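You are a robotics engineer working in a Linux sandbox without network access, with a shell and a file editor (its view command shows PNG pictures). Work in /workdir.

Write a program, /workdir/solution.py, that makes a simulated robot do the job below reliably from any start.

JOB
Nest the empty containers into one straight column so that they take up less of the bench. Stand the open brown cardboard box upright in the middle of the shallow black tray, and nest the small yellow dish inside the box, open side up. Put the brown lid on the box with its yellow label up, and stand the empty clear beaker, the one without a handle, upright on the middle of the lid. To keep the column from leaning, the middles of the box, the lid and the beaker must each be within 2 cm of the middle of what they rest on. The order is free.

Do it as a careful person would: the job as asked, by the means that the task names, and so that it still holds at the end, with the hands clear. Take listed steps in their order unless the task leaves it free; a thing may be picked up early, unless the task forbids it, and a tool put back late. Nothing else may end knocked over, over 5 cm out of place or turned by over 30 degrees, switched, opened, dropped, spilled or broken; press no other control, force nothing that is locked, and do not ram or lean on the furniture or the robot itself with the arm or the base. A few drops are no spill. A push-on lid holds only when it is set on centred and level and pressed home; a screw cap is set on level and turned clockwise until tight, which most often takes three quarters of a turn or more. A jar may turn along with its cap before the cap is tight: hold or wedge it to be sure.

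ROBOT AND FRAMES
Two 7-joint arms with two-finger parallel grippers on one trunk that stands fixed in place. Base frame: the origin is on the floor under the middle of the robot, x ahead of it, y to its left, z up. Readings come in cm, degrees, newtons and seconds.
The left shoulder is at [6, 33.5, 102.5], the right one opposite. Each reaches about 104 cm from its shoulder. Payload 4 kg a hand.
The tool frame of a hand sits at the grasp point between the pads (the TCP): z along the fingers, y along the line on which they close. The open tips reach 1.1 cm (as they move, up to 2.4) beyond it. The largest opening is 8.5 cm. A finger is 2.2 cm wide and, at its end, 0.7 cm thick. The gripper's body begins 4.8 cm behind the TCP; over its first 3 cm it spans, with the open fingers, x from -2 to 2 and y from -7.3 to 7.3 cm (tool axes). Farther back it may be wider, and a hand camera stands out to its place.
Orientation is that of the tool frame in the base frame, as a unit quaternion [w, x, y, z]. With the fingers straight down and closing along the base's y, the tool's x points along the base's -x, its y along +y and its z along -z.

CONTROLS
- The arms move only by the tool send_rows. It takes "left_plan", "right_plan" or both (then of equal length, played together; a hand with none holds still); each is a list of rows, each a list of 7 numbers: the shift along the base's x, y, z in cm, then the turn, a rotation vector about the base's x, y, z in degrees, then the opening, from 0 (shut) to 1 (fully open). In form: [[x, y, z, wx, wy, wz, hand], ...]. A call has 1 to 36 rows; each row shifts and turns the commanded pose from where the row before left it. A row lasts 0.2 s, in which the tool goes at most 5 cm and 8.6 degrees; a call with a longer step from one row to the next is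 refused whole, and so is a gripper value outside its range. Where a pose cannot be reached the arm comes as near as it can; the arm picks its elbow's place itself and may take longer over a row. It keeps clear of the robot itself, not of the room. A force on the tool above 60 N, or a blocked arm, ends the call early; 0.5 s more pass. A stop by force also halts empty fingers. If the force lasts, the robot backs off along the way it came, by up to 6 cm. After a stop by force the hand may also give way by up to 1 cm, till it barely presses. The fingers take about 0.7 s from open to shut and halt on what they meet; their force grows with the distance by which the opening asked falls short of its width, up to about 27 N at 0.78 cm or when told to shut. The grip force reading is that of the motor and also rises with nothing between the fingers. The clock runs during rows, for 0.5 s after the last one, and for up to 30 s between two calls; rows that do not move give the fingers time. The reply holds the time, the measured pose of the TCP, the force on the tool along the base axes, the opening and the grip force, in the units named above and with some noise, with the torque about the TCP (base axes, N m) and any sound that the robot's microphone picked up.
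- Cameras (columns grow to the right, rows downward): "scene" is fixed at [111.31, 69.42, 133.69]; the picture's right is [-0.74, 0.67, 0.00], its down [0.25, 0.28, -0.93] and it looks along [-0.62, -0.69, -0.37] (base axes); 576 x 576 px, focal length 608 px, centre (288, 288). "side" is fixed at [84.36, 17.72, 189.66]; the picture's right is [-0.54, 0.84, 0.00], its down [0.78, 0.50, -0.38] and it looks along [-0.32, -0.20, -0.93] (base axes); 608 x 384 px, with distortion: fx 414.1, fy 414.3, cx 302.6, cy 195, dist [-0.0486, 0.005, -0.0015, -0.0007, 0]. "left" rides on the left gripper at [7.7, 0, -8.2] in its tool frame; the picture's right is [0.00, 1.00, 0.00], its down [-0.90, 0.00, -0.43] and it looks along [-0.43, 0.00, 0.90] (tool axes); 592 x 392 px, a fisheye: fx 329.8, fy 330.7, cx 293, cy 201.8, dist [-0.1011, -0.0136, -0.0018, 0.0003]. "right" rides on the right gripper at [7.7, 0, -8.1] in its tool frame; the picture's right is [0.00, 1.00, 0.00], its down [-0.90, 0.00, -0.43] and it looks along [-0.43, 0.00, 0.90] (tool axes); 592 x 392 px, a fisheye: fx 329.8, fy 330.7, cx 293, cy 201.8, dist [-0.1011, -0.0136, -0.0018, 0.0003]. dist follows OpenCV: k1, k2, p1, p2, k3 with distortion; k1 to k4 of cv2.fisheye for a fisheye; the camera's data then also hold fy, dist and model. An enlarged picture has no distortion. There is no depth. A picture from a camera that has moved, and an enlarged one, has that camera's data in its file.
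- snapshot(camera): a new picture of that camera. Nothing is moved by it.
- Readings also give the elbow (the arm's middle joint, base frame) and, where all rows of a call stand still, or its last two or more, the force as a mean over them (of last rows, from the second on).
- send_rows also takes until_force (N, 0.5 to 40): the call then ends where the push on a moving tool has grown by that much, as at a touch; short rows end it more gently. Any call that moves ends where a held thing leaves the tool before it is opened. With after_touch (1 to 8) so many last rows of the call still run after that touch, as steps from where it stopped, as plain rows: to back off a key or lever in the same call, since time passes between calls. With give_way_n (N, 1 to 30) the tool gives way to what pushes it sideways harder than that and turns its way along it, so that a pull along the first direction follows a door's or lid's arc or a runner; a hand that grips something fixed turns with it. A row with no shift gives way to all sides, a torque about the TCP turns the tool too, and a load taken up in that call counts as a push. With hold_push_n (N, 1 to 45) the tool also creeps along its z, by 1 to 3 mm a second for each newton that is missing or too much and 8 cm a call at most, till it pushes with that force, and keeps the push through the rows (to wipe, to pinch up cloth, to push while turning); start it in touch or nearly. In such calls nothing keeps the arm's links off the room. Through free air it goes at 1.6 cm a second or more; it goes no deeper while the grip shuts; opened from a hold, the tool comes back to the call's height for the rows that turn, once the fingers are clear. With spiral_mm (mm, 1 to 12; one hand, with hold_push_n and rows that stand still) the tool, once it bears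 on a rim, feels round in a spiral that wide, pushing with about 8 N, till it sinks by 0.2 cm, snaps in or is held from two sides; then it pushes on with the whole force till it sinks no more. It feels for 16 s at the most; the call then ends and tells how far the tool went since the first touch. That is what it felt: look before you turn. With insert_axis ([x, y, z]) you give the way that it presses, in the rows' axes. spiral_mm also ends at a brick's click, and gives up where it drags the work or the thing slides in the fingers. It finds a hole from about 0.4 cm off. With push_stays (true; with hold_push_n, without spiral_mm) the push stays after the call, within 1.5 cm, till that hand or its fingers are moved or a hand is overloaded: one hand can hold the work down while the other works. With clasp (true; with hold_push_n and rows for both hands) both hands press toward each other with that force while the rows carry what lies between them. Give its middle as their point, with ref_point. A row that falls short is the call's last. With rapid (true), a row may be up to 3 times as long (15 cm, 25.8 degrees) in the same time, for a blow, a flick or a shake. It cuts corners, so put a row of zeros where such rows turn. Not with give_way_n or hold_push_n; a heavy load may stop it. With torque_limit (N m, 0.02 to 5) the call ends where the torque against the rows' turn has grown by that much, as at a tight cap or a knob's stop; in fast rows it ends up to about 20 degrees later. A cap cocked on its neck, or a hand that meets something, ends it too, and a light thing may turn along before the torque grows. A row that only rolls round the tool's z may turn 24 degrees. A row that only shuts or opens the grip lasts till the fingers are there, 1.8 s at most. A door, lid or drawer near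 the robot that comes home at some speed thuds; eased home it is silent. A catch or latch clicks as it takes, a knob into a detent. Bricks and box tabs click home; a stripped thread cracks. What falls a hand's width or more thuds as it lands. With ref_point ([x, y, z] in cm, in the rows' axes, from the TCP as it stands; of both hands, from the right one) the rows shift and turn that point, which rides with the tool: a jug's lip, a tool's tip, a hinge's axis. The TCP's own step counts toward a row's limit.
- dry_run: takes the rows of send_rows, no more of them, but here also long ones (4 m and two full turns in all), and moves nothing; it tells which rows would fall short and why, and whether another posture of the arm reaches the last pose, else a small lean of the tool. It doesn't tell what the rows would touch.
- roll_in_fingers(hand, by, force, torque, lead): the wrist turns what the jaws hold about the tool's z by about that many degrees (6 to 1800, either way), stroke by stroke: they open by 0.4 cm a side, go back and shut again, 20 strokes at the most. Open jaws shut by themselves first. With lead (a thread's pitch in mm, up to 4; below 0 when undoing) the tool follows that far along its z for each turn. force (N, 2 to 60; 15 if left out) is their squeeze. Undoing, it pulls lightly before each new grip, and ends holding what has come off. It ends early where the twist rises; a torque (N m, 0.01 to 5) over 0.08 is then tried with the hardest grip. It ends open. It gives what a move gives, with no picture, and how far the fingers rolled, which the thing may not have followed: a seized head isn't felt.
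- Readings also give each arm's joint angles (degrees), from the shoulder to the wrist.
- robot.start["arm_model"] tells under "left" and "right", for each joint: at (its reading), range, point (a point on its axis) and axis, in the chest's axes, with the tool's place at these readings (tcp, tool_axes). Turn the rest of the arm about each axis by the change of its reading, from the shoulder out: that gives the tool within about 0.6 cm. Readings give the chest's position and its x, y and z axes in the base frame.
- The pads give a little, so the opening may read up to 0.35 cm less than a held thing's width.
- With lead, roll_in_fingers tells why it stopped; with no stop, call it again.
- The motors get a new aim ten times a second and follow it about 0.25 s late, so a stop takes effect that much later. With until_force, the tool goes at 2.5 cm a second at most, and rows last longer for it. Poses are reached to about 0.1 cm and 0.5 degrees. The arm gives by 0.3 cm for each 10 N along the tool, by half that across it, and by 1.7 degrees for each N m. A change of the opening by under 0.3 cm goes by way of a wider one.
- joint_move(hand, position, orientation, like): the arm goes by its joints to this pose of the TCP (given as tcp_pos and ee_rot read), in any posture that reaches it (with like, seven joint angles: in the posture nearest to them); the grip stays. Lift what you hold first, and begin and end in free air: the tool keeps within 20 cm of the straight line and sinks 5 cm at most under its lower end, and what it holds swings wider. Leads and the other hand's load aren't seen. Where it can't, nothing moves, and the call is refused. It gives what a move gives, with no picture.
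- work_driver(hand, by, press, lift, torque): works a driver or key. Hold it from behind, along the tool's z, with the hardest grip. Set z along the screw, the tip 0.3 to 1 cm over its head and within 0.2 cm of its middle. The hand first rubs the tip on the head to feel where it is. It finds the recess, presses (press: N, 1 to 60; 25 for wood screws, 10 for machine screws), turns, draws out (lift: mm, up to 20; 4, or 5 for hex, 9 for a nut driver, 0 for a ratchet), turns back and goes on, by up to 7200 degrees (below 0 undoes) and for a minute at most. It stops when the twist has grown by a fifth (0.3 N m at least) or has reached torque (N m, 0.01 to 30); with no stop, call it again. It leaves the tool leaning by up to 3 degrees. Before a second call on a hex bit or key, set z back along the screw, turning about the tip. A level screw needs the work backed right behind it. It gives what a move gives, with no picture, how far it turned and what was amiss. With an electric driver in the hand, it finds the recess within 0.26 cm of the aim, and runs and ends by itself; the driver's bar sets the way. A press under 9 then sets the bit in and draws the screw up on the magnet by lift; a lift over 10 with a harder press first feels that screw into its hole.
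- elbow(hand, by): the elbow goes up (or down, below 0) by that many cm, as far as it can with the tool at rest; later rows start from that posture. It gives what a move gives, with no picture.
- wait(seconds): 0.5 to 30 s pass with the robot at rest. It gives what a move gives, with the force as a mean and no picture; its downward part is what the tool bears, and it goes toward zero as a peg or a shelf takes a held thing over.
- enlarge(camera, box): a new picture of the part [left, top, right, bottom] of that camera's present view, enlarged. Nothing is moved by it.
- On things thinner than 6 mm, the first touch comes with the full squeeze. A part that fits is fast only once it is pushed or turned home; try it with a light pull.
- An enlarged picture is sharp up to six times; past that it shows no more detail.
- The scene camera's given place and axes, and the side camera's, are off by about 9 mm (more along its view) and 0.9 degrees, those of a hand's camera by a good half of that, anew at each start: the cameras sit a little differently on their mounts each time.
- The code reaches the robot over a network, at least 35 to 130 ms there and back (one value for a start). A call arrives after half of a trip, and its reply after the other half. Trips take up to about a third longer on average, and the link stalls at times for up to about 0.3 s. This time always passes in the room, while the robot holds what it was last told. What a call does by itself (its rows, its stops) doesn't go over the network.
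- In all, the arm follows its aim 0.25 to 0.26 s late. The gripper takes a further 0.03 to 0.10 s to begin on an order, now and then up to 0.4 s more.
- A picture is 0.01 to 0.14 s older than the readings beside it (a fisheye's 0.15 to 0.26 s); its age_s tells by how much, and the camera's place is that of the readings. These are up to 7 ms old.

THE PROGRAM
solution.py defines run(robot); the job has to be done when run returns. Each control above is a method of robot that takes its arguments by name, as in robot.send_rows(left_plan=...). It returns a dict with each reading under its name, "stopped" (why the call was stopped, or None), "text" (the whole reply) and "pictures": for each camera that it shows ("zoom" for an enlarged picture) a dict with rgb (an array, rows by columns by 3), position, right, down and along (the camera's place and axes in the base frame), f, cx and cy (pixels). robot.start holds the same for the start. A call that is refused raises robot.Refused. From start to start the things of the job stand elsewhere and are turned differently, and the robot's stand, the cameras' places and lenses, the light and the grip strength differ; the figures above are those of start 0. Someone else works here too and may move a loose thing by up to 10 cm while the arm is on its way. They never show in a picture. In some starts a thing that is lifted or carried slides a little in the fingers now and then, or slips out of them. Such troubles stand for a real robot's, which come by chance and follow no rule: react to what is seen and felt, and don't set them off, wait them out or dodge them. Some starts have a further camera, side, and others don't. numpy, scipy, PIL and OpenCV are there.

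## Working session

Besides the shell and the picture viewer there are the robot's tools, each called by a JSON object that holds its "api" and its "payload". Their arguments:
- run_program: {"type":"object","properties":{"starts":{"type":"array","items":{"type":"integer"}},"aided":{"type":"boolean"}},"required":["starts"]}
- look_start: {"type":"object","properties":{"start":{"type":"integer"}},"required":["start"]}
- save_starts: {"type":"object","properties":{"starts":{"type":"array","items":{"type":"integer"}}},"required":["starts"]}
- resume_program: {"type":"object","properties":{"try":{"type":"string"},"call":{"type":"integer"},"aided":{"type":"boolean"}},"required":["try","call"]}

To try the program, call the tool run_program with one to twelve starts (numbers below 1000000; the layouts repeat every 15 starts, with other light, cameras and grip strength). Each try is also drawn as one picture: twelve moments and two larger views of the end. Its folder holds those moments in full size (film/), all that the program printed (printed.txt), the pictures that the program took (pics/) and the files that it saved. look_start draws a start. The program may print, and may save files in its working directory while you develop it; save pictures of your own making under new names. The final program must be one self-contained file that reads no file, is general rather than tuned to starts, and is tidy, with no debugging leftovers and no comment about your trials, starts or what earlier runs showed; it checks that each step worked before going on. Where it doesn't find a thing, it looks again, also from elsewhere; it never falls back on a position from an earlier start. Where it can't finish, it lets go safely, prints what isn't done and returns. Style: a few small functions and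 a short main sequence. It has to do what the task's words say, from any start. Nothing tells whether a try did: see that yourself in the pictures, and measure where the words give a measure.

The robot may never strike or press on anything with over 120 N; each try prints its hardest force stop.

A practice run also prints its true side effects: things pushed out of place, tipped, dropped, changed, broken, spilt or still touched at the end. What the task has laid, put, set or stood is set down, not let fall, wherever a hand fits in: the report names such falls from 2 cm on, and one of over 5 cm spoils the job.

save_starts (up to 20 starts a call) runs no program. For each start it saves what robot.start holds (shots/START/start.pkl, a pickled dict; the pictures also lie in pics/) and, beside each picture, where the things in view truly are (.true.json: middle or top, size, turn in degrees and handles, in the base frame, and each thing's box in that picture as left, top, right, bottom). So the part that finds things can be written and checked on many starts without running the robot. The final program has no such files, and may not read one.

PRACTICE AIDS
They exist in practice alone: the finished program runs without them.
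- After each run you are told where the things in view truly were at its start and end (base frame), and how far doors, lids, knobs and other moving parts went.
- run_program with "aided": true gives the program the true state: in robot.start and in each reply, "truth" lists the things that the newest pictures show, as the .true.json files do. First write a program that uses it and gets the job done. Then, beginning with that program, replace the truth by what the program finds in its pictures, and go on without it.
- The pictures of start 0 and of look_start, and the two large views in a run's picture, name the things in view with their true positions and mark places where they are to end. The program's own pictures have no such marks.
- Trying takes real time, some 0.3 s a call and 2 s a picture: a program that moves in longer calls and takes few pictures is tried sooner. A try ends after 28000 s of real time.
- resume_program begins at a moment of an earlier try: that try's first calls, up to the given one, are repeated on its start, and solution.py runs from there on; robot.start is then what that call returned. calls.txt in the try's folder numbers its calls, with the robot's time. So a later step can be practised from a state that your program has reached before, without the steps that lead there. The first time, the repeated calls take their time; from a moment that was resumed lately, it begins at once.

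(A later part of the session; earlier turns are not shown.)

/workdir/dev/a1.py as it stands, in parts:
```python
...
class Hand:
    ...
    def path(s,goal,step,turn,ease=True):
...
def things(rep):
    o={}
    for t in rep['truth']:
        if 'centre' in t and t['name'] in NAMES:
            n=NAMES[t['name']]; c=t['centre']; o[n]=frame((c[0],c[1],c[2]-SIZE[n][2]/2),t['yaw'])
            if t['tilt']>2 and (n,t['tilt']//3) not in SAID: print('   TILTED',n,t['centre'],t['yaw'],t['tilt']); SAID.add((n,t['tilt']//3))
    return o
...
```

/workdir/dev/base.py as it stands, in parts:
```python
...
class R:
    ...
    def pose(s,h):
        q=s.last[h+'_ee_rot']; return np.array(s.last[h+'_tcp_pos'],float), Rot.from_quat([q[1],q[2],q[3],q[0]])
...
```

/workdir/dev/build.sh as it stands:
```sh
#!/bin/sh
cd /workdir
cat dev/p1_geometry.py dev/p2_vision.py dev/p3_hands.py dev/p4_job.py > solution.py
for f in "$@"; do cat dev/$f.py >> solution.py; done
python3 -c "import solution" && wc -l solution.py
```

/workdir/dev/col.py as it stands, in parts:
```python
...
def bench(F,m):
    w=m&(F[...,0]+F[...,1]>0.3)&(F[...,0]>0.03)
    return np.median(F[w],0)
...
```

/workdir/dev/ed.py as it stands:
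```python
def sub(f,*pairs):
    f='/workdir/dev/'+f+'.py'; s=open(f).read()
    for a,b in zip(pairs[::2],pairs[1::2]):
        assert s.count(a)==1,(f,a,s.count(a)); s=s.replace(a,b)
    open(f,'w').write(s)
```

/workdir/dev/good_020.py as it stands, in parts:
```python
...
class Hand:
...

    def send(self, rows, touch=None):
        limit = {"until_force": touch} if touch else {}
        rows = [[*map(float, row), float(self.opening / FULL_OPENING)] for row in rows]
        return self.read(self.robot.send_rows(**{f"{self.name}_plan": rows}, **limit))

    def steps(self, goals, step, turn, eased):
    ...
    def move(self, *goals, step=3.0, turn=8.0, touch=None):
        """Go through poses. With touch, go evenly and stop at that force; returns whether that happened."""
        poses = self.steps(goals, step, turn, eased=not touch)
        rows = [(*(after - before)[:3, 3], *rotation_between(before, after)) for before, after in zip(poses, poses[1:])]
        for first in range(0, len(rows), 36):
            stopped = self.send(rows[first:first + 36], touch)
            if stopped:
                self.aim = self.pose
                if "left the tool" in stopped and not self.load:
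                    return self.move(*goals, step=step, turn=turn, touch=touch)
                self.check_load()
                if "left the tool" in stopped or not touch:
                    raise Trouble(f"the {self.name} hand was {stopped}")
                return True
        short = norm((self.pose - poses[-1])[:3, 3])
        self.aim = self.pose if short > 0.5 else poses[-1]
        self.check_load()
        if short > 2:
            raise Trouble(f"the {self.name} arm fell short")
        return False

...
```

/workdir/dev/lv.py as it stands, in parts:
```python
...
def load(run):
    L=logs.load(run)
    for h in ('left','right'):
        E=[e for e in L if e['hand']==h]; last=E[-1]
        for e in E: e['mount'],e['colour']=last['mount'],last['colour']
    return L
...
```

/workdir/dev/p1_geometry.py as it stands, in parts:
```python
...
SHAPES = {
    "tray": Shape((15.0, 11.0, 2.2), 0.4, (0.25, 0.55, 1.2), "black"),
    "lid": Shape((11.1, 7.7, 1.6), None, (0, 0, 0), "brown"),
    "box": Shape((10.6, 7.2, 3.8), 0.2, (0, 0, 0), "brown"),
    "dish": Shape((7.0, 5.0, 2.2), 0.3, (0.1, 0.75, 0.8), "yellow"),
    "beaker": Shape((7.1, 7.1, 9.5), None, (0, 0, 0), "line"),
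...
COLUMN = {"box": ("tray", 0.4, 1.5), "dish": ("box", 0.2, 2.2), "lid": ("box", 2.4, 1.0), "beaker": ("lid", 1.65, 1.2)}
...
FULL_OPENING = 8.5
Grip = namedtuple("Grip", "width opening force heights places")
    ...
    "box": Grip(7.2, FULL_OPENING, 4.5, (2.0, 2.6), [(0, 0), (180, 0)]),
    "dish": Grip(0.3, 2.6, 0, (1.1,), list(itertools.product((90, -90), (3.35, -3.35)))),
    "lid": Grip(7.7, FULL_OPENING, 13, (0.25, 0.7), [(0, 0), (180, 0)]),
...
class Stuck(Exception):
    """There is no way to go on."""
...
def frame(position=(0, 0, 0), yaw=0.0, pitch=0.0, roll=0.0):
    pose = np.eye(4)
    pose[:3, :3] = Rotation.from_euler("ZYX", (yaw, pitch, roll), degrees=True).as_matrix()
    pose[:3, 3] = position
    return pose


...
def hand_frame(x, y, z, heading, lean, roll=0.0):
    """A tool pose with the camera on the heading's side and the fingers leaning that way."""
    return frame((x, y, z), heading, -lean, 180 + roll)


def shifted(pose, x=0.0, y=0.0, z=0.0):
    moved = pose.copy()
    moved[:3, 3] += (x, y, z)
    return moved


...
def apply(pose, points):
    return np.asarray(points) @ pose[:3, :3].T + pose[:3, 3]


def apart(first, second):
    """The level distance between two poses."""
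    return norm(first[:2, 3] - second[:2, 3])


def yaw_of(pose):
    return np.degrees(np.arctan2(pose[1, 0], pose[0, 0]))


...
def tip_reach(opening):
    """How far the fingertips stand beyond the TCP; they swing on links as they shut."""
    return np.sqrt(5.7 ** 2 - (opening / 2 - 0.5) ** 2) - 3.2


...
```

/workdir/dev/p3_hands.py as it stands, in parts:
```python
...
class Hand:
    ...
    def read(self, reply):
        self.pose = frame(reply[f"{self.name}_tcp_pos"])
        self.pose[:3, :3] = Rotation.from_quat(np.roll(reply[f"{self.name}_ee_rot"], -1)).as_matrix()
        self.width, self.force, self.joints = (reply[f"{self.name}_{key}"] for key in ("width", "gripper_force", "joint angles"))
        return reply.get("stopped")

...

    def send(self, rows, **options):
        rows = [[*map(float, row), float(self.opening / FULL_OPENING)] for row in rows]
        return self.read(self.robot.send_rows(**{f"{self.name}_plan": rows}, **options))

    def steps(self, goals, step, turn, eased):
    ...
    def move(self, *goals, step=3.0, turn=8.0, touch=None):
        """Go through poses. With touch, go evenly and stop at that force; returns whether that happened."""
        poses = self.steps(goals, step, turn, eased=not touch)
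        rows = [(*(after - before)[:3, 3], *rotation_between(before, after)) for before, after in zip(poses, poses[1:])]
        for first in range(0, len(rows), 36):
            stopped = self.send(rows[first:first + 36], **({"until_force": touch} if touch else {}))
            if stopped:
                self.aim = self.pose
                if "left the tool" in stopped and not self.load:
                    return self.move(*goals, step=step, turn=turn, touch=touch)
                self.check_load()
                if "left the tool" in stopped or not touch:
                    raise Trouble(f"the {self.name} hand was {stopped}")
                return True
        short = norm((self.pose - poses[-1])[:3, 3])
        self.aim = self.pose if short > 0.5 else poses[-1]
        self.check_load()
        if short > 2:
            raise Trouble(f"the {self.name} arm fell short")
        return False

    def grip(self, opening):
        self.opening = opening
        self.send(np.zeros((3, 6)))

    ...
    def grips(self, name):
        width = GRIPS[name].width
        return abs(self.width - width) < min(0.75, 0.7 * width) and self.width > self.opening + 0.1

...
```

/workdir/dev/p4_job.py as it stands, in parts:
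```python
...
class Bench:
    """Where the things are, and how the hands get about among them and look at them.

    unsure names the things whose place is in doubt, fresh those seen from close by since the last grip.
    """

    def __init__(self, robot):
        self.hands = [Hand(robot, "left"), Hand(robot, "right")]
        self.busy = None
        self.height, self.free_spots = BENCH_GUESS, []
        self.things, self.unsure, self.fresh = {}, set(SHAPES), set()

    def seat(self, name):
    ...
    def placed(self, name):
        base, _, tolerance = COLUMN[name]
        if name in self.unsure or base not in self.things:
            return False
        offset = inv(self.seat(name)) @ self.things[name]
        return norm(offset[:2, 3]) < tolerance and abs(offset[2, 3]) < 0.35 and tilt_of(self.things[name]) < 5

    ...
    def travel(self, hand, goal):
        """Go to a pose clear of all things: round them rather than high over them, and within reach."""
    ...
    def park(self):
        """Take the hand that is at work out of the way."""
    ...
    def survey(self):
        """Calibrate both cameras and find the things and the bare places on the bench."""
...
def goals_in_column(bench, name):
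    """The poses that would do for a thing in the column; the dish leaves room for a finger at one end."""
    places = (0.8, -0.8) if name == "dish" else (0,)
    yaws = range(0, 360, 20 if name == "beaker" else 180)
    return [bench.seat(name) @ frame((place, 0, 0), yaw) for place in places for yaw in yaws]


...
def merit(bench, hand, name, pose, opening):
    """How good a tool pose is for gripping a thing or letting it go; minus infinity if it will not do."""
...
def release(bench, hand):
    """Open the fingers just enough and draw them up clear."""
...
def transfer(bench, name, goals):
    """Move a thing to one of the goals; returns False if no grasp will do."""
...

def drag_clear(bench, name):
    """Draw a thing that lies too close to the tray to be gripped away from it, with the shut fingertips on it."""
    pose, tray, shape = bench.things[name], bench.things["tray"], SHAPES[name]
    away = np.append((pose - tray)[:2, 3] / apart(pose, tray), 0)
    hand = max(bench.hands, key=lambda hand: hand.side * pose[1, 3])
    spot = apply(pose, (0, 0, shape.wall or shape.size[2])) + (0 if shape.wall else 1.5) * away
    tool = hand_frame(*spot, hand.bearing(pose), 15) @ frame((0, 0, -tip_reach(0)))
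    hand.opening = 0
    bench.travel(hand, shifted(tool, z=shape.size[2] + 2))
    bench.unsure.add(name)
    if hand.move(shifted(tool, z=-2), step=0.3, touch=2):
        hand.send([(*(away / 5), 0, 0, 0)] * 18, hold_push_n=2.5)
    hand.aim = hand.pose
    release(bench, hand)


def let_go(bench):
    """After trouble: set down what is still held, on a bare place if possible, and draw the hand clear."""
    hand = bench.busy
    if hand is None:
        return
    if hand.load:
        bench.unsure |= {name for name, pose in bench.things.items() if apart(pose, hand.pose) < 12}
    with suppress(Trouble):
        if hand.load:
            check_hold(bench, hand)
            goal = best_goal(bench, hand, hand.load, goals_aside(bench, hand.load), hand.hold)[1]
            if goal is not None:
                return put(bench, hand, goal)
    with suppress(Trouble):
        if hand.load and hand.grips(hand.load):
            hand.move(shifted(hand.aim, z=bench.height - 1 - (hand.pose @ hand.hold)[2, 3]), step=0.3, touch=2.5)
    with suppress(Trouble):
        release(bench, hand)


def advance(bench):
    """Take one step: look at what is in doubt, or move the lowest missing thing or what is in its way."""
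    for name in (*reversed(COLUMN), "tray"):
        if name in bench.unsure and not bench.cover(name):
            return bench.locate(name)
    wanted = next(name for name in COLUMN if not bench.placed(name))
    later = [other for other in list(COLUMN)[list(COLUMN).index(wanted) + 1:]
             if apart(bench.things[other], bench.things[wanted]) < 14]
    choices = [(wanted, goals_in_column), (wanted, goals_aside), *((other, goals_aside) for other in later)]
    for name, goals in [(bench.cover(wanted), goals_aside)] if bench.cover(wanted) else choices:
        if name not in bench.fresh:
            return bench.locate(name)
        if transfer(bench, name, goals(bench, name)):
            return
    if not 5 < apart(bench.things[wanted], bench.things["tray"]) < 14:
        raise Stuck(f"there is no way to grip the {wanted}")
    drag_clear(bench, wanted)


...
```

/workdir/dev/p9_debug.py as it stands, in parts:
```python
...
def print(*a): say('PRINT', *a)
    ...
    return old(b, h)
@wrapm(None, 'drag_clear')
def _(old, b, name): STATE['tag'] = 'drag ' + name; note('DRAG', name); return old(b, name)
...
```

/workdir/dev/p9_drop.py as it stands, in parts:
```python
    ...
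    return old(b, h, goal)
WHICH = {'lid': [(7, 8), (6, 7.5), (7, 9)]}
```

{"api": "resume_program", "payload": {"try": "024_start2", "call": 140, "aided": true}}

```text
start 2: the program ran to its end; ended at 219 s after 6 calls; force stops 0; side effects: none; picture: runs/025_start2/film.png
truly, at the start (base frame, cm): repair job box middle [74.6, -20.3, 87.9], turned 0.0 degrees; antistatic tray top [72.0, 0.0, 86.3], turned 0.0 degrees; scrap dish middle [58.3, 27.7, 87.1], turned -89.0 degrees; repair job box top [74.6, -20.3, 86.2], turned 0.0 degrees; job box lid middle [72.0, -35.0, 86.8], turned 0.0 degrees; lab beaker middle [61.7, 40.0, 90.7], turned 16.0 degrees; job label middle [72.0, -35.0, 87.6], turned 0.0 degrees; antistatic tray middle [72.0, 0.0, 87.1], turned 0.0 degrees
truly, at the end (base frame, cm): repair job box middle [72.1, 0.1, 88.3], turned 0.0 degrees; antistatic tray top [72.0, 0.0, 86.3], turned 0.0 degrees; scrap dish middle [73.1, 0.1, 87.7], turned -179.0 degrees; repair job box top [72.1, 0.1, 86.6], turned 0.0 degrees; job box lid middle [72.1, -7.6, 88.2], turned 0.0 degrees; lab beaker middle [61.7, 40.0, 90.7], turned 16.0 degrees; job label middle [72.1, -7.9, 89.0], turned 0.0 degrees; antistatic tray middle [72.0, 0.0, 87.1], turned 0.0 degrees; four-port controller board middle [92.6, -2.4, 88.2], turned -90.0 degrees; card loader board middle [94.0, -16.3, 88.2], turned -88.0 degrees; disc hub middle [97.0, -15.3, 91.9], turned to -0.0 degrees (shut 0.0, open 360.0); silicone soldering mat middle [96.4, -9.7, 86.4], turned -89.0 degrees; perforated steel shield middle [97.3, -14.0, 87.1], turned -90.0 degrees; printed drive tray middle [98.0, -15.5, 89.7], turned -90.0 degrees; printed fan bracket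 middle [100.0, -0.1, 89.0], turned -94.0 degrees; gridded bench mat middle [104.4, -3.7, 86.1], turned -90.0 degrees
truly, parts that move: disc hub turns from 0 (shut) to 360 (open) degrees: -0 at the start, -0 to -0 on the way, -0 at the end; fan rotor turns from 0 (shut) to 360 (open) degrees: 0 at the start, 0 to 0 on the way, 0 at the end
212.9 [71.6, -9.61, 90.87] [-0.7, -0.4, 1.6] 0.0 stopped in row 17 (right hand): the force on the tool changed by as much as was asked; the commanded pose now lies on the row's line, as far along as the tool got [([72.1, -7.4, 88.2], 23)]
212.9 [71.6, -9.61, 90.87] [-0.7, -0.4, 1.6] 0.0 None [([72.1, -7.4, 88.2], 23)]
215.1 [71.63, -10.8, 90.38] [0.0, -0.5, -0.3] 0.0 None [([72.1, -7.5, 88.2], 23)]
217.0 [71.81, -11.97, 89.9] [0.2, 0.2, 0.0] 0.0 None [([72.1, -7.6, 88.2], 22)]
218.8 [71.93, -13.0, 89.33] [-0.8, -0.1, -0.3] 0.0 None [([72.1, -7.6, 88.2], 22)]
clock: 218.8
left_tcp_pos: [58.02, 37.99, 110.07]
left_ee_rot: [0.002, 0.965, -0.001, 0.261]
left_force: [0.2, 0.2, 0.6]
left_moment: [0.01, -0.02, -0.01]
left_width: 8.46
left_gripper_force: 0.1
left_joint angles: [0.0, 8.3, 9.6, 95.1, -8.5, 47.1, 13.5]
left_elbow: [12.42, 33.54, 144.27]
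right_tcp_
```

```bash
cd /workdir && cat > solution.py <<'E'
import numpy as np
def show(r):
    print(r['clock'], r['right_tcp_pos'], r['right_force'], (r.get('stopped') or '')[:50], [ (t['centre'],t['tilt']) for t in r.get('truth',[]) if t['name'] in('job box lid','antistatic tray') and 'centre' in t])
def run(robot):
    for k in range(4):
        r=robot.send_rows(right_plan=[[0,-0.1,0,0,0,0,0]]*9, hold_push_n=4); show(r)
E
```

```text
(no output)
```

{"api": "resume_program", "payload": {"try": "024_start2", "call": 140, "aided": true}}

```text
start 2: the program ran to its end; ended at 223 s after 4 calls; force stops 0; side effects: none; picture: runs/026_start2/film.png
truly, at the start (base frame, cm): repair job box middle [74.6, -20.3, 87.9], turned 0.0 degrees; antistatic tray top [72.0, 0.0, 86.3], turned 0.0 degrees; scrap dish middle [58.3, 27.7, 87.1], turned -89.0 degrees; repair job box top [74.6, -20.3, 86.2], turned 0.0 degrees; job box lid middle [72.0, -35.0, 86.8], turned 0.0 degrees; lab beaker middle [61.7, 40.0, 90.7], turned 16.0 degrees; job label middle [72.0, -35.0, 87.6], turned 0.0 degrees; antistatic tray middle [72.0, 0.0, 87.1], turned 0.0 degrees
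truly, at the end (base frame, cm): repair job box middle [72.1, 0.1, 88.3], turned 0.0 degrees; antistatic tray top [72.0, 0.0, 86.3], turned 0.0 degrees; scrap dish middle [73.1, 0.1, 87.7], turned -179.0 degrees; repair job box top [72.1, 0.1, 86.6], turned 0.0 degrees; job box lid middle [72.1, -7.4, 88.2], turned 0.0 degrees; lab beaker middle [61.7, 40.0, 90.7], turned 16.0 degrees; job label middle [72.1, -7.8, 89.0], turned 0.0 degrees; antistatic tray middle [72.0, 0.0, 87.1], turned 0.0 degrees; four-port controller board middle [92.6, -2.4, 88.2], turned -90.0 degrees; card loader board middle [94.0, -16.3, 88.2], turned -88.0 degrees; disc hub middle [97.0, -15.3, 91.9], turned to -0.0 degrees (shut 0.0, open 360.0); silicone soldering mat middle [96.4, -9.7, 86.4], turned -89.0 degrees; perforated steel shield middle [97.3, -14.0, 87.1], turned -90.0 degrees; printed drive tray middle [98.0, -15.5, 89.7], turned -90.0 degrees; fan push switch middle [98.0, 0.9, 90.3], slid to -0.0 (shut 0.0, open 0.3); printed fan bracket middle [100.0, -0.1, 89.0], turned -94.0 degrees
truly, parts that move: reset lever turns from 0 (shut) to 22 (open) degrees: -0 at the start, -0 to -0 on the way, -0 at the end; disc hub turns from 0 (shut) to 360 (open) degrees: -0 at the start, -0 to -0 on the way, -0 at the end; fan push switch slides from 0 (shut) to 3 (open) mm: -0 at the start, -0 to -0 on the way, -0 at the end
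215.4 [71.62, -10.54, 90.46] [0.0, -0.7, 2.4]  [([72.1, -7.5, 88.2], 23), ([72.0, 0.0, 87.1], 0)]
217.8 [71.73, -11.36, 90.19] [0.0, 0.2, 2.4]  [([72.1, -7.9, 88.8], 34), ([72.0, 0.0, 87.1], 0)]
220.3 [71.81, -12.17, 89.65] [-0.4, -0.9, 1.0]  [([72.1, -8.1, 88.9], 36), ([72.0, 0.0, 87.1], 0)]
222.7 [72.0, -13.04, 89.03] [0.0, -1.0, 0.3]  [([72.1, -7.4, 88.2], 23), ([72.0, 0.0, 87.1], 0)]
```

```bash
cd /workdir && python3 - <<'E'
import sys,re; sys.path.insert(0,'dev')
from ed import sub
sub('p3_hands',
'''    def send(self, rows, **options):
        rows = [[*map(float, row), float(self.opening / FULL_OPENING)] for row in rows]
        return self.read(self.robot.send_rows(**{f"{self.name}_plan": rows}, **options))
''','''    def send(self, rows, touch=None):
        limit = {"until_force": touch} if touch else {}
        rows = [[*map(float, row), float(self.opening / FULL_OPENING)] for row in rows]
        return self.read(self.robot.send_rows(**{f"{self.name}_plan": rows}, **limit))
''',
'''self.send(rows[first:first + 36], **({"until_force": touch} if touch else {}))''','''self.send(rows[first:first + 36], touch)''')
s=open('dev/p4_job.py').read()
old=s[s.index('def drag_clear'):s.index('def let_go')]
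sub('p4_job',old,'''def pull_clear(bench, name):
    """Slide a thing that lies too close beside the tray to be gripped toward the robot, with the shut fingertips."""
    (length, _, height), pose, tray = SHAPES[name].size, bench.things[name], bench.things["tray"]
    hand = max(bench.hands, key=lambda hand: hand.side * pose[1, 3])
    middle = frame(apply(pose, (0, 0, height / 2)), (yaw_of(pose) + 90) % 180 - 90)
    start, end = (middle @ hand_frame(length / 2 + x, 0, -0.4, 0, 20) @ frame((0, 0, -tip_reach(0))) for x in (2.5, -7))
    beside = 5 < apart(middle, tray) < min(13, apart(middle @ frame((-4, 0, 0)), tray))
    if not beside or min(merit(bench, hand, name, tool, 0) for tool in (start, end)) == -np.inf:
        raise Stuck(f"there is no way to grip the {name}")
    hand.opening = 0
    bench.travel(hand, shifted(start, z=height + 3))
    bench.unsure.add(name)
    hand.move(start, end, step=0.4, touch=4)
    release(bench, hand)


''','''    if not 5 < apart(bench.things[wanted], bench.things["tray"]) < 14:
        raise Stuck(f"there is no way to grip the {wanted}")
    drag_clear(bench, wanted)
''','''    pull_clear(bench, wanted)
''')
sub('p9_debug',"'drag_clear'","'pull_clear'")
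E
dev/build.sh p9_debug p9_drop
```

```text
1159 solution.py
```

{"api": "run_program", "payload": {"starts": [2,7], "aided": true}}

```text
start 2: the program ran to its end; ended at 460 s after 305 calls; force stops 0; side effects: none; picture: runs/027_start2/film.png
truly, at the start (base frame, cm): repair job box middle [74.6, -20.3, 87.9], turned 0.0 degrees; antistatic tray top [72.0, 0.0, 86.3], turned 0.0 degrees; scrap dish middle [58.3, 27.7, 87.1], turned -89.0 degrees; repair job box top [74.6, -20.3, 86.2], turned 0.0 degrees; job box lid middle [72.0, -35.0, 86.8], turned 0.0 degrees; lab beaker middle [61.7, 40.0, 90.7], turned 16.0 degrees; job label middle [72.0, -35.0, 87.6], turned 0.0 degrees; antistatic tray middle [72.0, 0.0, 87.1], turned 0.0 degrees
truly, at the end (base frame, cm): repair job box middle [71.9, 0.3, 88.3], turned -1.0 degrees; antistatic tray top [71.7, 0.2, 86.3], turned -1.0 degrees; scrap dish middle [72.7, 0.2, 87.7], turned 179.0 degrees; repair job box top [71.9, 0.3, 86.6], turned -1.0 degrees; job box lid middle [71.8, 0.2, 89.6], turned -1.0 degrees; lab beaker middle [71.8, 0.2, 95.2], turned -6.0 degrees; fine screwdriver middle [82.1, -47.6, 86.5], turned 92.0 degrees; fine screwdriver middle [83.8, -48.0, 86.5], turned 90.0 degrees; antistatic brush middle [84.0, 52.0, 86.8], turned 0.0 degrees; fine screwdriver middle [85.5, -48.4, 86.5], turned 88.0 degrees; cleaning cloth middle [66.8, 66.8, 86.1]; supply lead plug middle [88.8, 30.0, 86.3], turned -90.0 degrees; solder reel middle [89.2, -50.5, 87.3], turned -90.0 degrees; green test board middle [93.5, -43.5, 86.5], turned -86.0 degrees; blue audio board middle [88.5, 58.2, 86.5], turned -98.0 degrees; job label middle [71.8, 0.2, 90.4], turned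 -1.0 degrees
truly, parts that move: reset lever turns from 0 (shut) to 22 (open) degrees: -0 at the start, -0 to -0 on the way, -0 at the end; disc hub turns from 0 (shut) to 360 (open) degrees: -0 at the start, -0 to -0 on the way, -0 at the end; lens sled slides from 0 (shut) to 11 (open) mm: 0 at the start, 0 to 0 on the way, 0 at the end; fan push switch slides from 0 (shut) to 3 (open) mm: -0 at the start, -0 to -0 on the way, -0 at the end; fan rotor turns from 0 (shut) to 360 (open) degrees: 0 at the start, 0 to 0 on the way, 0 at the end
t93 the box is not where it was
t213 DROP lid [ 0.  -7.3  6. ] lies [ 0.1 -7.4  2.1] 23
t230 DRAG lid
t275 DROP lid [-4.3 -4.1  6. ] lies [-3.6 -5.6  2.7] 34
t313 DROP lid [-3.3 -5.4  4.6] lies [-3.1 -5.5  2.7] 34
placed ['box', 'dish', 'lid', 'beaker'] bo BO bo BO bo di DI di li LI li di li LI li di LI li di LI li be BE be BE be  pics 80 t 460 cpu 36

start 7: the program ran to its end; ended at 407 s after 277 calls; force stops 0; side effects: none; picture: runs/027_start7/film.png
truly, at the start (base frame, cm): repair job box middle [71.3, -18.3, 87.9], turned 0.0 degrees; antistatic tray top [67.0, 5.0, 86.3], turned 0.0 degrees; scrap dish middle [74.3, 34.3, 87.1], turned -8.0 degrees; repair job box top [71.3, -18.3, 86.2], turned 0.0 degrees; job box lid middle [67.0, -30.0, 86.8], turned 0.0 degrees; lab beaker middle [53.9, 30.9, 90.7], turned -43.0 degrees; antistatic tray middle [67.0, 5.0, 87.1], turned 0.0 degrees
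truly, at the end (base frame, cm): repair job box middle [67.0, 4.8, 88.3], turned 0.0 degrees; antistatic tray top [67.0, 5.0, 86.3], turned 0.0 degrees; scrap dish middle [66.2, 4.6, 87.7], turned 180.0 degrees; repair job box top [67.0, 4.8, 86.6], turned 0.0 degrees; job box lid middle [66.9, 4.8, 89.6], turned 0.0 degrees; lab beaker middle [67.1, 4.9, 95.2], turned -43.0 degrees; fine screwdriver middle [77.1, -42.6, 86.5], turned 92.0 degrees; fine screwdriver middle [78.8, -43.0, 86.5], turned 90.0 degrees; fine screwdriver middle [80.5, -43.4, 86.5], turned 88.0 degrees; supply lead plug middle [83.8, 35.0, 86.3], turned -90.0 degrees; solder reel middle [84.2, -45.5, 87.3], turned -90.0 degrees; antistatic brush middle [79.0, 57.0, 86.8], turned 0.0 degrees; green test board middle [88.5, -38.5, 86.5], turned -86.0 degrees; job label middle [66.9, 4.8, 90.4], turned 0.0 degrees; antistatic tray middle [67.0, 5.0, 87.1], turned 0.0 degrees; cleaning cloth middle [61.9, 71.8, 86.1]
truly, parts that move: fan push switch slides from 0 (shut) to 3 (open) mm: -0 at the start, -0 to -0 on the way, -0 at the end; reset lever turns from 0 (shut) to 22 (open) degrees: -0 at the start, -0 to -0 on the way, -0 at the end; disc hub turns from 0 (shut) to 360 (open) degrees: -0 at the start, -0 to -0 on the way, -0 at the end; lens sled slides from 0 (shut) to 11 (open) mm: 0 at the start, 0 to 0 on the way, 0 at the end; fan rotor turns from 0 (shut) to 360 (open) degrees: 0 at the start, 0 to 0 on the way, 0 at the end
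t295 DROP lid [-0.1 -8.7  6. ] lies [ 0.  -8.7  2. ] 18
placed ['box', 'dish', 'lid', 'beaker'] bo BO bo di DI di DI di li LI li LI li di LI li di LI li be BE be  pics 73 t 407 cpu 32
```

```bash
cd /workdir && sed -n '/PICK beaker/,$p' runs/027_start2/log.txt | cut -c1-150 | grep -v "confirm.*\(tray\)"; echo; sed -n '/PICK dish/,/PICK beaker/p' runs/027_start7/log.txt | grep -v "confirm\|find.*tray" | cut -c1-150 | head -60
```

```text
t392 PICK beaker left [61.92 40.   93.98 -2.   25.    0.  ]
t396   confirm #70 beaker [ 0.18 -0.    0.11  2.    0.    0.  ] agr 0.90 60 shift 0.01
t401   confirm #71 beaker [0.13 0.06 0.11 2.   0.   0.  ] agr 0.93 28 shift 0.08
t406 the beaker slipped out of the fingers
t406 PRINT Trying again: the beaker slipped out of the fingers
t407   release beaker off goal [-10.09  39.81   1.49] w 6.59
t417   find #74 beaker [  0.19   0.04   0.11 -58.11   0.     0.  ] agr 0.94 MOVED 0.9
t417 PICK beaker left [61.91 39.14 93.98 -8.11 25.   -0.  ]
t421   confirm #75 beaker [  0.15   0.04   0.11 -58.11   0.     0.  ] agr 0.95 60 shift 0.04
t427   confirm #76 beaker [  0.12   0.09   0.11 -58.11   0.     0.  ] agr 0.93 27 shift 0.06
t431   lifted w 6.85 6.55 19.5
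t431 PUT beaker [ 71.95   0.24  98.44 -20.77  25.22   0.15]
t431   travel beaker direct cost [50.5  0. ]
t438   hold #77 beaker was [  0.09  -0.01   0.11 -55.06   0.29   0.  ] now [  0.09   0.03  -0.13 -55.06   0.68   0.  ] agr 0.94 w 6.8
t438   confirm #77 lid [ 0.13  0.05  0.06 -0.23  0.    0.  ] agr 0.74 99 shift 0.10
t442    stop: stopped in row 9 (left hand): touch
t442   release beaker off goal [-0.03 -0.   -0.2 ] w 6.8
t452   find #79 tray [ 0.08  0.03  0.06 -0.23  0.    0.  ] agr 0.83 
t452   find #79 lid [-0.01  0.08  0.06 -0.25  0.    0.  ] agr 0.62 
t452   find #79 beaker [ 0.19  0.03  0.06 16.9   0.    0.  ] agr 0.91 
t460 PRINT The column stands.

t129 PICK dish left [70.75 33.84 89.85 81.62 25.    0.  ]
t142   lifted w 0.26 0 29.9
t142 PUT dish [ 69.31   5.98  90.45 -87.79  25.04   0.31]
t142   travel dish direct cost [74.5  0. ]
t145    stop: stopped in row 15 (left hand): the held thing left the tool
t145 the dish slipped out of the fingers
t145 PRINT Trying again: the dish slipped out of the fingers
t146   release dish off goal [ 6.76 17.58  2.98] w 0.04
t156   find #27 dish [-0.13  0.02 -0.07  0.2   0.    2.  ] agr 0.98 MOVED 6.3
t162   find #29 dish [-0.11  0.01 -0.07  0.37  0.    2.  ] agr 1.00 
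t162 PICK dish left [70.4  29.81 89.85 56.37 25.   -0.  ]
t174   lifted w 0.28 0 29.7
t174 PUT dish [ 69.3    6.06  90.45 -89.76  25.12   0.21]
t174   travel dish direct cost [70.6  0. ]
t182   hold #32 dish was [ 0.07  0.01 -0.04  0.1   0.29  1.  ] now [-0.13  0.01  0.02  0.18  0.29  1.  ] agr 1.00 w 0.28
t190    stop: stopped in row 27 (left hand): touch
t190   release dish off goal [ 0.02 -0.04 -0.02] w 0.28
t200   find #34 box [-0.11 -0.08  0.03  0.07  0.    0.  ] agr 1.00 
t200   find #34 dish [-0.15 -0.07  0.03  0.04  0.    0.  ] agr 0.97 
t211   find #36 lid [-0.14 -0.1   0.03 -0.06  0.    0.  ] agr 1.00 
t211 PICK lid right [ 66.56 -30.1   87.98  -0.06  20.    -0.  ]
t222   lifted w 7.75 7.27 19.6
t222 PUT lid [66.53  4.96 90.87  0.17 19.81 -0.36]
t224    stop: stopped in row 11 (right hand): the held thing left the tool
t224 the lid slipped out of the fingers
t224 PRINT Trying again: the lid slipped out of the fingers
t225   release lid off goal [  0.02 -22.97   0.81] w 7.27
t234   find #41 lid [-0.15 -0.05  0.03 -0.32  0.    0.  ] agr 1.00 MOVED 8.6
t241   find #43 lid [-0.16 -0.05  0.03 -0.29  0.    0.  ] agr 1.00 
t241 PICK lid right [ 66.73 -26.65  87.98  -0.29  20.    -0.  ]
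t251   lifted w 7.72 7.27 20.0
t251 PUT lid [66.35  5.04 90.6  -0.5  20.17  0.27]
t255    stop: stopped in row 16 (right hand): the held thing left the tool
t255 the lid slipped out of the fingers
t255 PRINT Trying again: the lid slipped out of the fingers
t256   release lid off goal [ 0.13 -8.85  3.4 ] w 7.3
t266   find #48 lid [-0.08 -0.1   0.03 -0.24  0.    0.  ] agr 1.00 MOVED 6.8
t272   find #50 lid [-0.1  -0.08  0.03 -0.27  0.    0.  ] agr 1.00 
t279   find #52 box [-0.07 -0.14  0.03  0.01  0.    0.  ] agr 1.00 
t279   find #52 dish [-0.1  -0.12  0.03 -0.02  0.    0.  ] agr 1.00 
t279 PICK lid right [ 66.5  -10.68  87.98  -0.27  20.     0.  ]
t290   lifted w 7.73 7.27 20.6
t290 PUT lid [66.52  4.87 90.73  0.22 20.15 -0.22]
t295 DROP lid [-0.1 -8.7  6. ] lies [ 0.  -8.7  2. ] 18
t295 the lid slipped out of the fingers
t295 PRINT Trying again: the lid slipped out of the fingers
t296   release lid off goal [ 0.   -8.64  3.27] w 7.31
t305   find #58 lid [-0.12 -0.11  0.08 -0.19 18.1  18.  ] agr 1.00 
t312   find #60 box [-0.07 -0.12  0.03 -0.01  0.    0.  ] agr 1.00 
t312   find #60 dish [-0.1  -0.1   0.03 -0.26  0.    0.  ] agr 1.00 
t312 PICK lid right [66.5  -4.27 89.18 -5.61 18.31 19.09]
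t324   lifted w 7.73 7.27 20.5
t324 PUT lid [66.58  4.84 90.8  -0.33 19.72  0.06]
t324   travel lid direct cost [28.4  0. ]
t327   hold #63 lid was [-0.08  0.09  0.13  0.92  0.38  3.  ] now [-0.11 -0.03  0.11  0.55  3.21  3.  ] agr 1.00 w 7.73
t345    stop: stopped in row 7 (right hand): touch
t345   release lid off goal [-0.01 -0.2   0.08] w 7.73
t355   find #65 lid [-0.05 -0.09  0.03 -0.24  0.    0.  ] agr 0.99 
t365   find #67 beaker [-0.03 -0.14  0.08  1.01  0.    0.  ] agr 0.94 
t365 PICK beaker left [53.89 30.76 93.92 -1.99 20.    0.  ]
```

```bash
cd /workdir && ls runs/021_start0 runs/010_start9; grep -n "DROP\|lies" runs/021_start0/log.txt; grep -n -A8 "slipped" runs/010_start9/printed.txt | head -20 | cut -c1-140
```

```text
runs/010_start9:
calls.txt
film
film.png
log.pkl
pics
printed.txt
solution.py

runs/021_start0:
calls.txt
film
film.png
log.pkl
log.txt
pics
printed.txt
solution.py
18:t110 DROP box [-2.6 -4.8  3.8]
19:t113    lies (array([-2.6, -4.8,  4.1]), 0)
35:t155 DROP dish [-0.2  1.7  5.5]
36:t158    lies (array([-0.3,  0.7,  1.7]), 0)
54:t203 DROP lid [-0.2 -7.5  6. ]
55:t206    lies (array([-0.2, -8. ,  2.1]), 20)
40:t170 dish: the dish slipped out of the fingers
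41:Trying again: the dish slipped out of the fingers
42-t170   release dish off goal [-0.05  0.88  5.1 ] w 0.0
43-t180   find #33 tray [-0.02  0.04  0.   -0.03  0.    0.  ] agr 0.98 
44-t180   find #33 box [-0.03  0.25  0.76 -0.07 14.94  0.  ] agr 0.83 MOVED 0.6
45-t180   find #33 dish [ 0.05  0.02  0.   -0.7   0.    0.  ] agr 1.00 MOVED 10.4
46-t187   find #35 tray [-0.02  0.05  0.    0.03  0.    0.  ] agr 0.99 
47-t187   find #35 box [-0.14  0.42  0.44  0.61  5.18  0.  ] agr 0.84 
48-t187   find #35 dish [ 0.01  0.04  0.   -0.45  0.    0.  ] agr 1.00 
49-t195   find #37 tray [-0.03  0.01  0.    0.02  0.    0.  ] agr 0.97 
--
93:t418 beaker: the beaker slipped out of the fingers
94:Trying again: the beaker slipped out of the fingers
95-t418   release beaker off goal [ 4.67 20.37  1.44] w 6.35
96-t428   find #80 beaker [ 0.09  0.18  0.05 -1.    0.    0.  ] agr 0.95 MOVED 0.8
97-t428 PICK beaker left [72.22 16.28 93.93 -4.   25.    0.  ]
98-t431   confirm #81 beaker [ 0.04  0.16  0.05 -1.    0.    0.  ] agr 0.93 60 shift 0.06
99-t436   confirm #82 beaker [ 0.02  0.17  0.05 -1.    0.    0.  ] agr 1.00 28 shift 0.02
100-t444   confirm #83 beaker [ 0.03  0.17  0.05 -1.    0.    0.  ] agr 1.00 16 shift 0.01
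101-t445   lifted w 6.94 6.19 21.0
```

```bash
cd /workdir && python3 - <<'E'
import sys,re; sys.path.insert(0,'dev')
from ed import sub
sub('p1_geometry','"dish": Grip(0.3, 2.6, 0,','"dish": Grip(0.3, 2.1, 0,')
sub('p4_job',
'''    unsure names the things whose place is in doubt, fresh those seen from close by since the last grip.
''','''    unsure names the things whose place is in doubt, fresh those seen from close by since the last grip,
    and fallen the one that has just slipped out of the fingers.
''',
'''        self.busy = None
        self.height,''','''        self.busy = self.fallen = None
        self.height,''',
'''        bench.unsure |= {name for name, pose in bench.things.items() if apart(pose, hand.pose) < 12}
''','''        bench.unsure |= {name for name, pose in bench.things.items() if apart(pose, hand.pose) < 12}
        bench.fallen = None if hand.grips(hand.load) else hand.load
''',
'''    """Take one step: look at what is in doubt, or move the lowest missing thing or what is in its way."""''',
'''    """Take one step: look at what is in doubt, reseat what fell into place, or see to the lowest missing thing."""''',
'''    wanted = next(name for name in COLUMN if not bench.placed(name))
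''','''    fallen, bench.fallen = bench.fallen, None
    if fallen and bench.placed(fallen) and transfer(bench, fallen, goals_in_column(bench, fallen)):
        return
    wanted = next(name for name in COLUMN if not bench.placed(name))
''')
s=open('dev/p4_job.py').read()
sub('p4_job',s[s.index('def run(robot)'):],'''def build_column(bench):
    for _ in range(70):
        if all(map(bench.placed, COLUMN)):
            return
        try:
            advance(bench)
        except Trouble as trouble:
            print(f"Trying again: {trouble}")
            let_go(bench)


def run(robot):
    bench = Bench(robot)
    try:
        bench.survey()
        build_column(bench)
    except (Trouble, Stuck, robot.Refused) as trouble:
        print(f"Giving up: {trouble}")
        with suppress(robot.Refused):
            let_go(bench)
    with suppress(Trouble, robot.Refused):
        bench.park()
    missing = [f"the {name} is not known to be in its place" for name in COLUMN if not bench.placed(name)]
    print("Not done: " + "; ".join(missing) if missing else "The column stands.")
''')
sub('p9_drop',"WHICH = {'lid': [(7, 8), (6, 7.5), (7, 9)]}","WHICH = {'box': [(-0.8, 0)], 'dish': [(-0.8, 0.5), (-0.8, 1)]}")
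E
dev/build.sh p9_debug p9_drop; python3 - <<'E'
import pickle,glob,numpy as np
np.set_printoptions(suppress=True,precision=1,linewidth=200)
R=[]
for f in glob.glob('/workdir/shots/*/start.pkl'):
    s=pickle.load(open(f,'rb')); R.append([*s['left_tcp_pos'],*s['right_tcp_pos'],*s['chest position'],*s['left_ee_rot'],*s['right_ee_rot']])
R=np.array(R); print(len(R)); print(R.min(0)); print(R.max(0))
E
```

```text
1169 solution.py
20
[ 36.5   7.4 108.1  33.9 -33.5 108.9  -0.   -0.  102.5   0.    0.    1.   -0.    0.    0.    1.    0. ]
[ 45.   18.1 116.6  46.9 -16.3 118.6   0.    0.  102.5   0.    0.    1.    0.    0.    0.    1.    0. ]
```

{"api": "run_program", "payload": {"starts": [3,6,11], "aided": true}}

```text
start 3: the program ran to its end; ended at 399 s after 252 calls; force stops 0; side effects: none; picture: runs/028_start3/film.png
truly, at the start (base frame, cm): repair job box middle [67.4, -19.8, 87.9], turned 0.0 degrees; antistatic tray top [67.0, -5.0, 86.3], turned 0.0 degrees; scrap dish middle [64.6, 16.6, 87.1], turned -4.0 degrees; repair job box top [67.4, -19.8, 86.2], turned 0.0 degrees; job box lid middle [67.0, -40.0, 86.8], turned 0.0 degrees; lab beaker middle [64.9, 40.6, 90.7], turned -11.0 degrees; job label middle [67.0, -40.0, 87.6], turned 0.0 degrees; antistatic tray middle [67.0, -5.0, 87.1], turned 0.0 degrees
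truly, at the end (base frame, cm): repair job box middle [66.7, -5.0, 88.3], turned -1.0 degrees; antistatic tray top [67.0, -5.0, 86.3], turned 0.0 degrees; scrap dish middle [67.6, -5.0, 87.7], turned 0.0 degrees; repair job box top [66.7, -5.0, 86.6], turned -1.0 degrees; job box lid middle [66.7, -5.1, 89.6], turned -1.0 degrees; lab beaker middle [66.9, -5.1, 95.2], turned -16.0 degrees; antistatic brush middle [79.0, 47.0, 86.8], turned 0.0 degrees; cleaning cloth middle [61.9, 61.8, 86.1]; fine screwdriver middle [77.1, -52.6, 86.5], turned 92.0 degrees; fine screwdriver middle [78.8, -53.0, 86.5], turned 90.0 degrees; fine screwdriver middle [80.5, -53.4, 86.5], turned 88.0 degrees; supply lead plug middle [83.8, 25.0, 86.3], turned -90.0 degrees; blue audio board middle [83.5, 53.2, 86.5], turned -98.0 degrees; job label middle [66.7, -5.1, 90.4], turned -1.0 degrees; solder reel middle [84.2, -55.5, 87.3], turned -90.0 degrees; green test board middle [88.5, -48.5, 86.5], turned -86.0 degrees
truly, parts that move: disc hub turns from 0 (shut) to 360 (open) degrees: -0 at the start, -0 to -0 on the way, -0 at the end; reset lever turns from 0 (shut) to 22 (open) degrees: -0 at the start, -0 to -0 on the way, -0 at the end; fan push switch slides from 0 (shut) to 3 (open) mm: -0 at the start, -0 to -0 on the way, -0 at the end; fan rotor turns from 0 (shut) to 360 (open) degrees: 0 at the start, 0 to 0 on the way, 0 at the end; ultrasonic bath power switch turns from -12 (shut) to 12 (open) degrees: -12 at the start, -12 to -12 on the way, -12 at the end
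t108 DROP box [0.  0.1 3.6] lies [0.  0.1 2.3] 0
t178 DROP dish [0.7 0.1 5.7] lies [0.4 0.2 1.7] 0
t214 DROP dish [0.5 0.1 4.7] lies [0.4 0.2 1.7] 0
t333 the beaker is not where it was
placed ['box', 'dish', 'lid', 'beaker'] bo BO bo BO bo di DI di DI di DI di li LI li be BE be BE be  pics 65 t 399 cpu 28

start 6: the program ran to its end; ended at 405 s after 280 calls; force stops 0; side effects: none; picture: runs/028_start6/film.png
truly, at the start (base frame, cm): repair job box middle [67.1, -19.2, 87.9], turned 0.0 degrees; antistatic tray top [72.0, -5.0, 86.3], turned 0.0 degrees; scrap dish middle [68.7, 22.6, 87.1], turned -95.0 degrees; repair job box top [67.1, -19.2, 86.2], turned 0.0 degrees; job box lid middle [72.0, -40.0, 86.8], turned 0.0 degrees; lab beaker middle [79.7, 38.6, 90.7], turned -114.0 degrees
truly, at the end (base frame, cm): repair job box middle [71.9, -5.1, 88.3], turned 0.0 degrees; antistatic tray top [72.1, -5.0, 86.3], turned 0.0 degrees; scrap dish middle [72.2, -4.6, 87.7], turned -176.0 degrees; repair job box top [71.9, -5.1, 86.6], turned 0.0 degrees; job box lid middle [71.9, -5.1, 89.6], turned 0.0 degrees; lab beaker middle [72.3, -5.0, 95.2], turned -156.0 degrees; cleaning cloth middle [66.9, 61.8, 86.1]; antistatic brush middle [84.0, 47.0, 86.8], turned 0.0 degrees; fine screwdriver middle [82.1, -52.6, 86.5], turned 92.0 degrees; fine screwdriver middle [83.8, -53.0, 86.5], turned 90.0 degrees; fine screwdriver middle [85.5, -53.4, 86.5], turned 88.0 degrees; job label middle [71.9, -5.1, 90.4], turned 0.0 degrees; supply lead plug middle [88.8, 25.0, 86.3], turned -90.0 degrees; blue audio board middle [88.5, 53.2, 86.5], turned -98.0 degrees; antistatic tray middle [72.1, -5.0, 87.1], turned 0.0 degrees;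 solder reel middle [89.2, -55.5, 87.3], turned -90.0 degrees
truly, parts that move: disc hub turns from 0 (shut) to 360 (open) degrees: -0 at the start, -0 to -0 on the way, -0 at the end; fan push switch slides from 0 (shut) to 3 (open) mm: -0 at the start, -0 to -0 on the way, -0 at the end; reset lever turns from 0 (shut) to 22 (open) degrees: -0 at the start, -0 to -0 on the way, -0 at the end; fan rotor turns from 0 (shut) to 360 (open) degrees: 0 at the start, 0 to 0 on the way, 0 at the end; ultrasonic bath power switch turns from -12 (shut) to 12 (open) degrees: -12 at the start, -12 to -12 on the way, -12 at the end; bath start button slides from 0 (shut) to 2 (open) mm: -0 at the start, -0 to -0 on the way, -0 at the end; voltage dial turns from 0 (shut) to 240 (open) degrees: 0 at the start, 0 to 0 on the way, 0 at the end; output button slides from 0 (shut) to 2 (open) mm: -0 at the start, -0 to -0 on the way, -0 at the end
t109 DROP box [-0.1 -0.1  3.7] lies [-0.2 -0.1  2.3] 0
t161 the dish is not where it was
t193 DROP dish [ 0.7 -0.   5.7] lies [0.6 0.5 1.7] 0
placed ['box', 'dish', 'lid', 'beaker'] bo BO bo BO bo di DI di DI di DI di li LI li LI li be BE be BE be  pics 73 t 405 cpu 33

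start 11: the program ran to its end; ended at 350 s after 233 calls; force stops 0; side effects: none; picture: runs/028_start11/film.png
truly, at the start (base frame, cm): repair job box middle [71.0, -24.3, 87.9], turned 0.0 degrees; antistatic tray top [67.0, 0.0, 86.3], turned 0.0 degrees; scrap dish middle [56.1, 31.4, 87.1], turned -172.0 degrees; repair job box top [71.0, -24.3, 86.2], turned 0.0 degrees; job box lid middle [67.0, -35.0, 86.8], turned 0.0 degrees; lab beaker middle [59.3, 43.4, 90.7], turned -21.0 degrees; antistatic tray middle [67.0, 0.0, 87.1], turned 0.0 degrees; job label middle [67.0, -35.0, 87.6], turned 0.0 degrees
truly, at the end (base frame, cm): repair job box middle [66.9, -0.1, 88.3], turned 0.0 degrees; antistatic tray top [67.0, 0.0, 86.3], turned 0.0 degrees; scrap dish middle [67.3, 0.2, 87.7], turned 1.0 degrees; repair job box top [66.9, -0.1, 86.6], turned 0.0 degrees; job box lid middle [66.8, -0.2, 89.6], turned 0.0 degrees; lab beaker middle [66.8, 0.0, 95.2], turned -23.0 degrees; fine screwdriver middle [77.1, -47.6, 86.5], turned 92.0 degrees; fine screwdriver middle [78.8, -48.0, 86.5], turned 90.0 degrees; antistatic brush middle [79.0, 52.0, 86.8], turned 0.0 degrees; fine screwdriver middle [80.5, -48.4, 86.5], turned 88.0 degrees; supply lead plug middle [83.8, 30.0, 86.3], turned -90.0 degrees; cleaning cloth middle [61.8, 66.8, 86.1]; solder reel middle [84.2, -50.5, 87.3], turned -90.0 degrees; green test board middle [88.5, -43.5, 86.5], turned -86.0 degrees; blue audio board middle [83.5, 58.2, 86.5], turned -98.0 degrees; supply lead middle [91.6, 39.9, 86.3]
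truly, parts that move: fan push switch slides from 0 (shut) to 3 (open) mm: -0 at the start, -0 to -0 on the way, -0 at the end; reset lever turns from 0 (shut) to 22 (open) degrees: -0 at the start, -0 to -0 on the way, -0 at the end; disc hub turns from 0 (shut) to 360 (open) degrees: -0 at the start, -0 to -0 on the way, -0 at the end; lens sled slides from 0 (shut) to 11 (open) mm: 0 at the start, 0 to 0 on the way, 0 at the end; fan rotor turns from 0 (shut) to 360 (open) degrees: 0 at the start, 0 to 0 on the way, 0 at the end
t101 DROP box [-0.2  0.1  3.6] lies [-0.1 -0.   2.3] 0
t184 DROP dish [ 0.9 -0.1  5.7] lies [ 0.7 -0.   1.7] 0
t217 DROP dish [0.4 0.1 4.8] lies [0.4 0.1 1.7] 0
t236 the fingers met something on the way to the dish
placed ['box', 'dish', 'lid', 'beaker'] bo BO bo tr BO bo di DI di DI di DI di li LI li be BE be  pics 60 t 350 cpu 30
```

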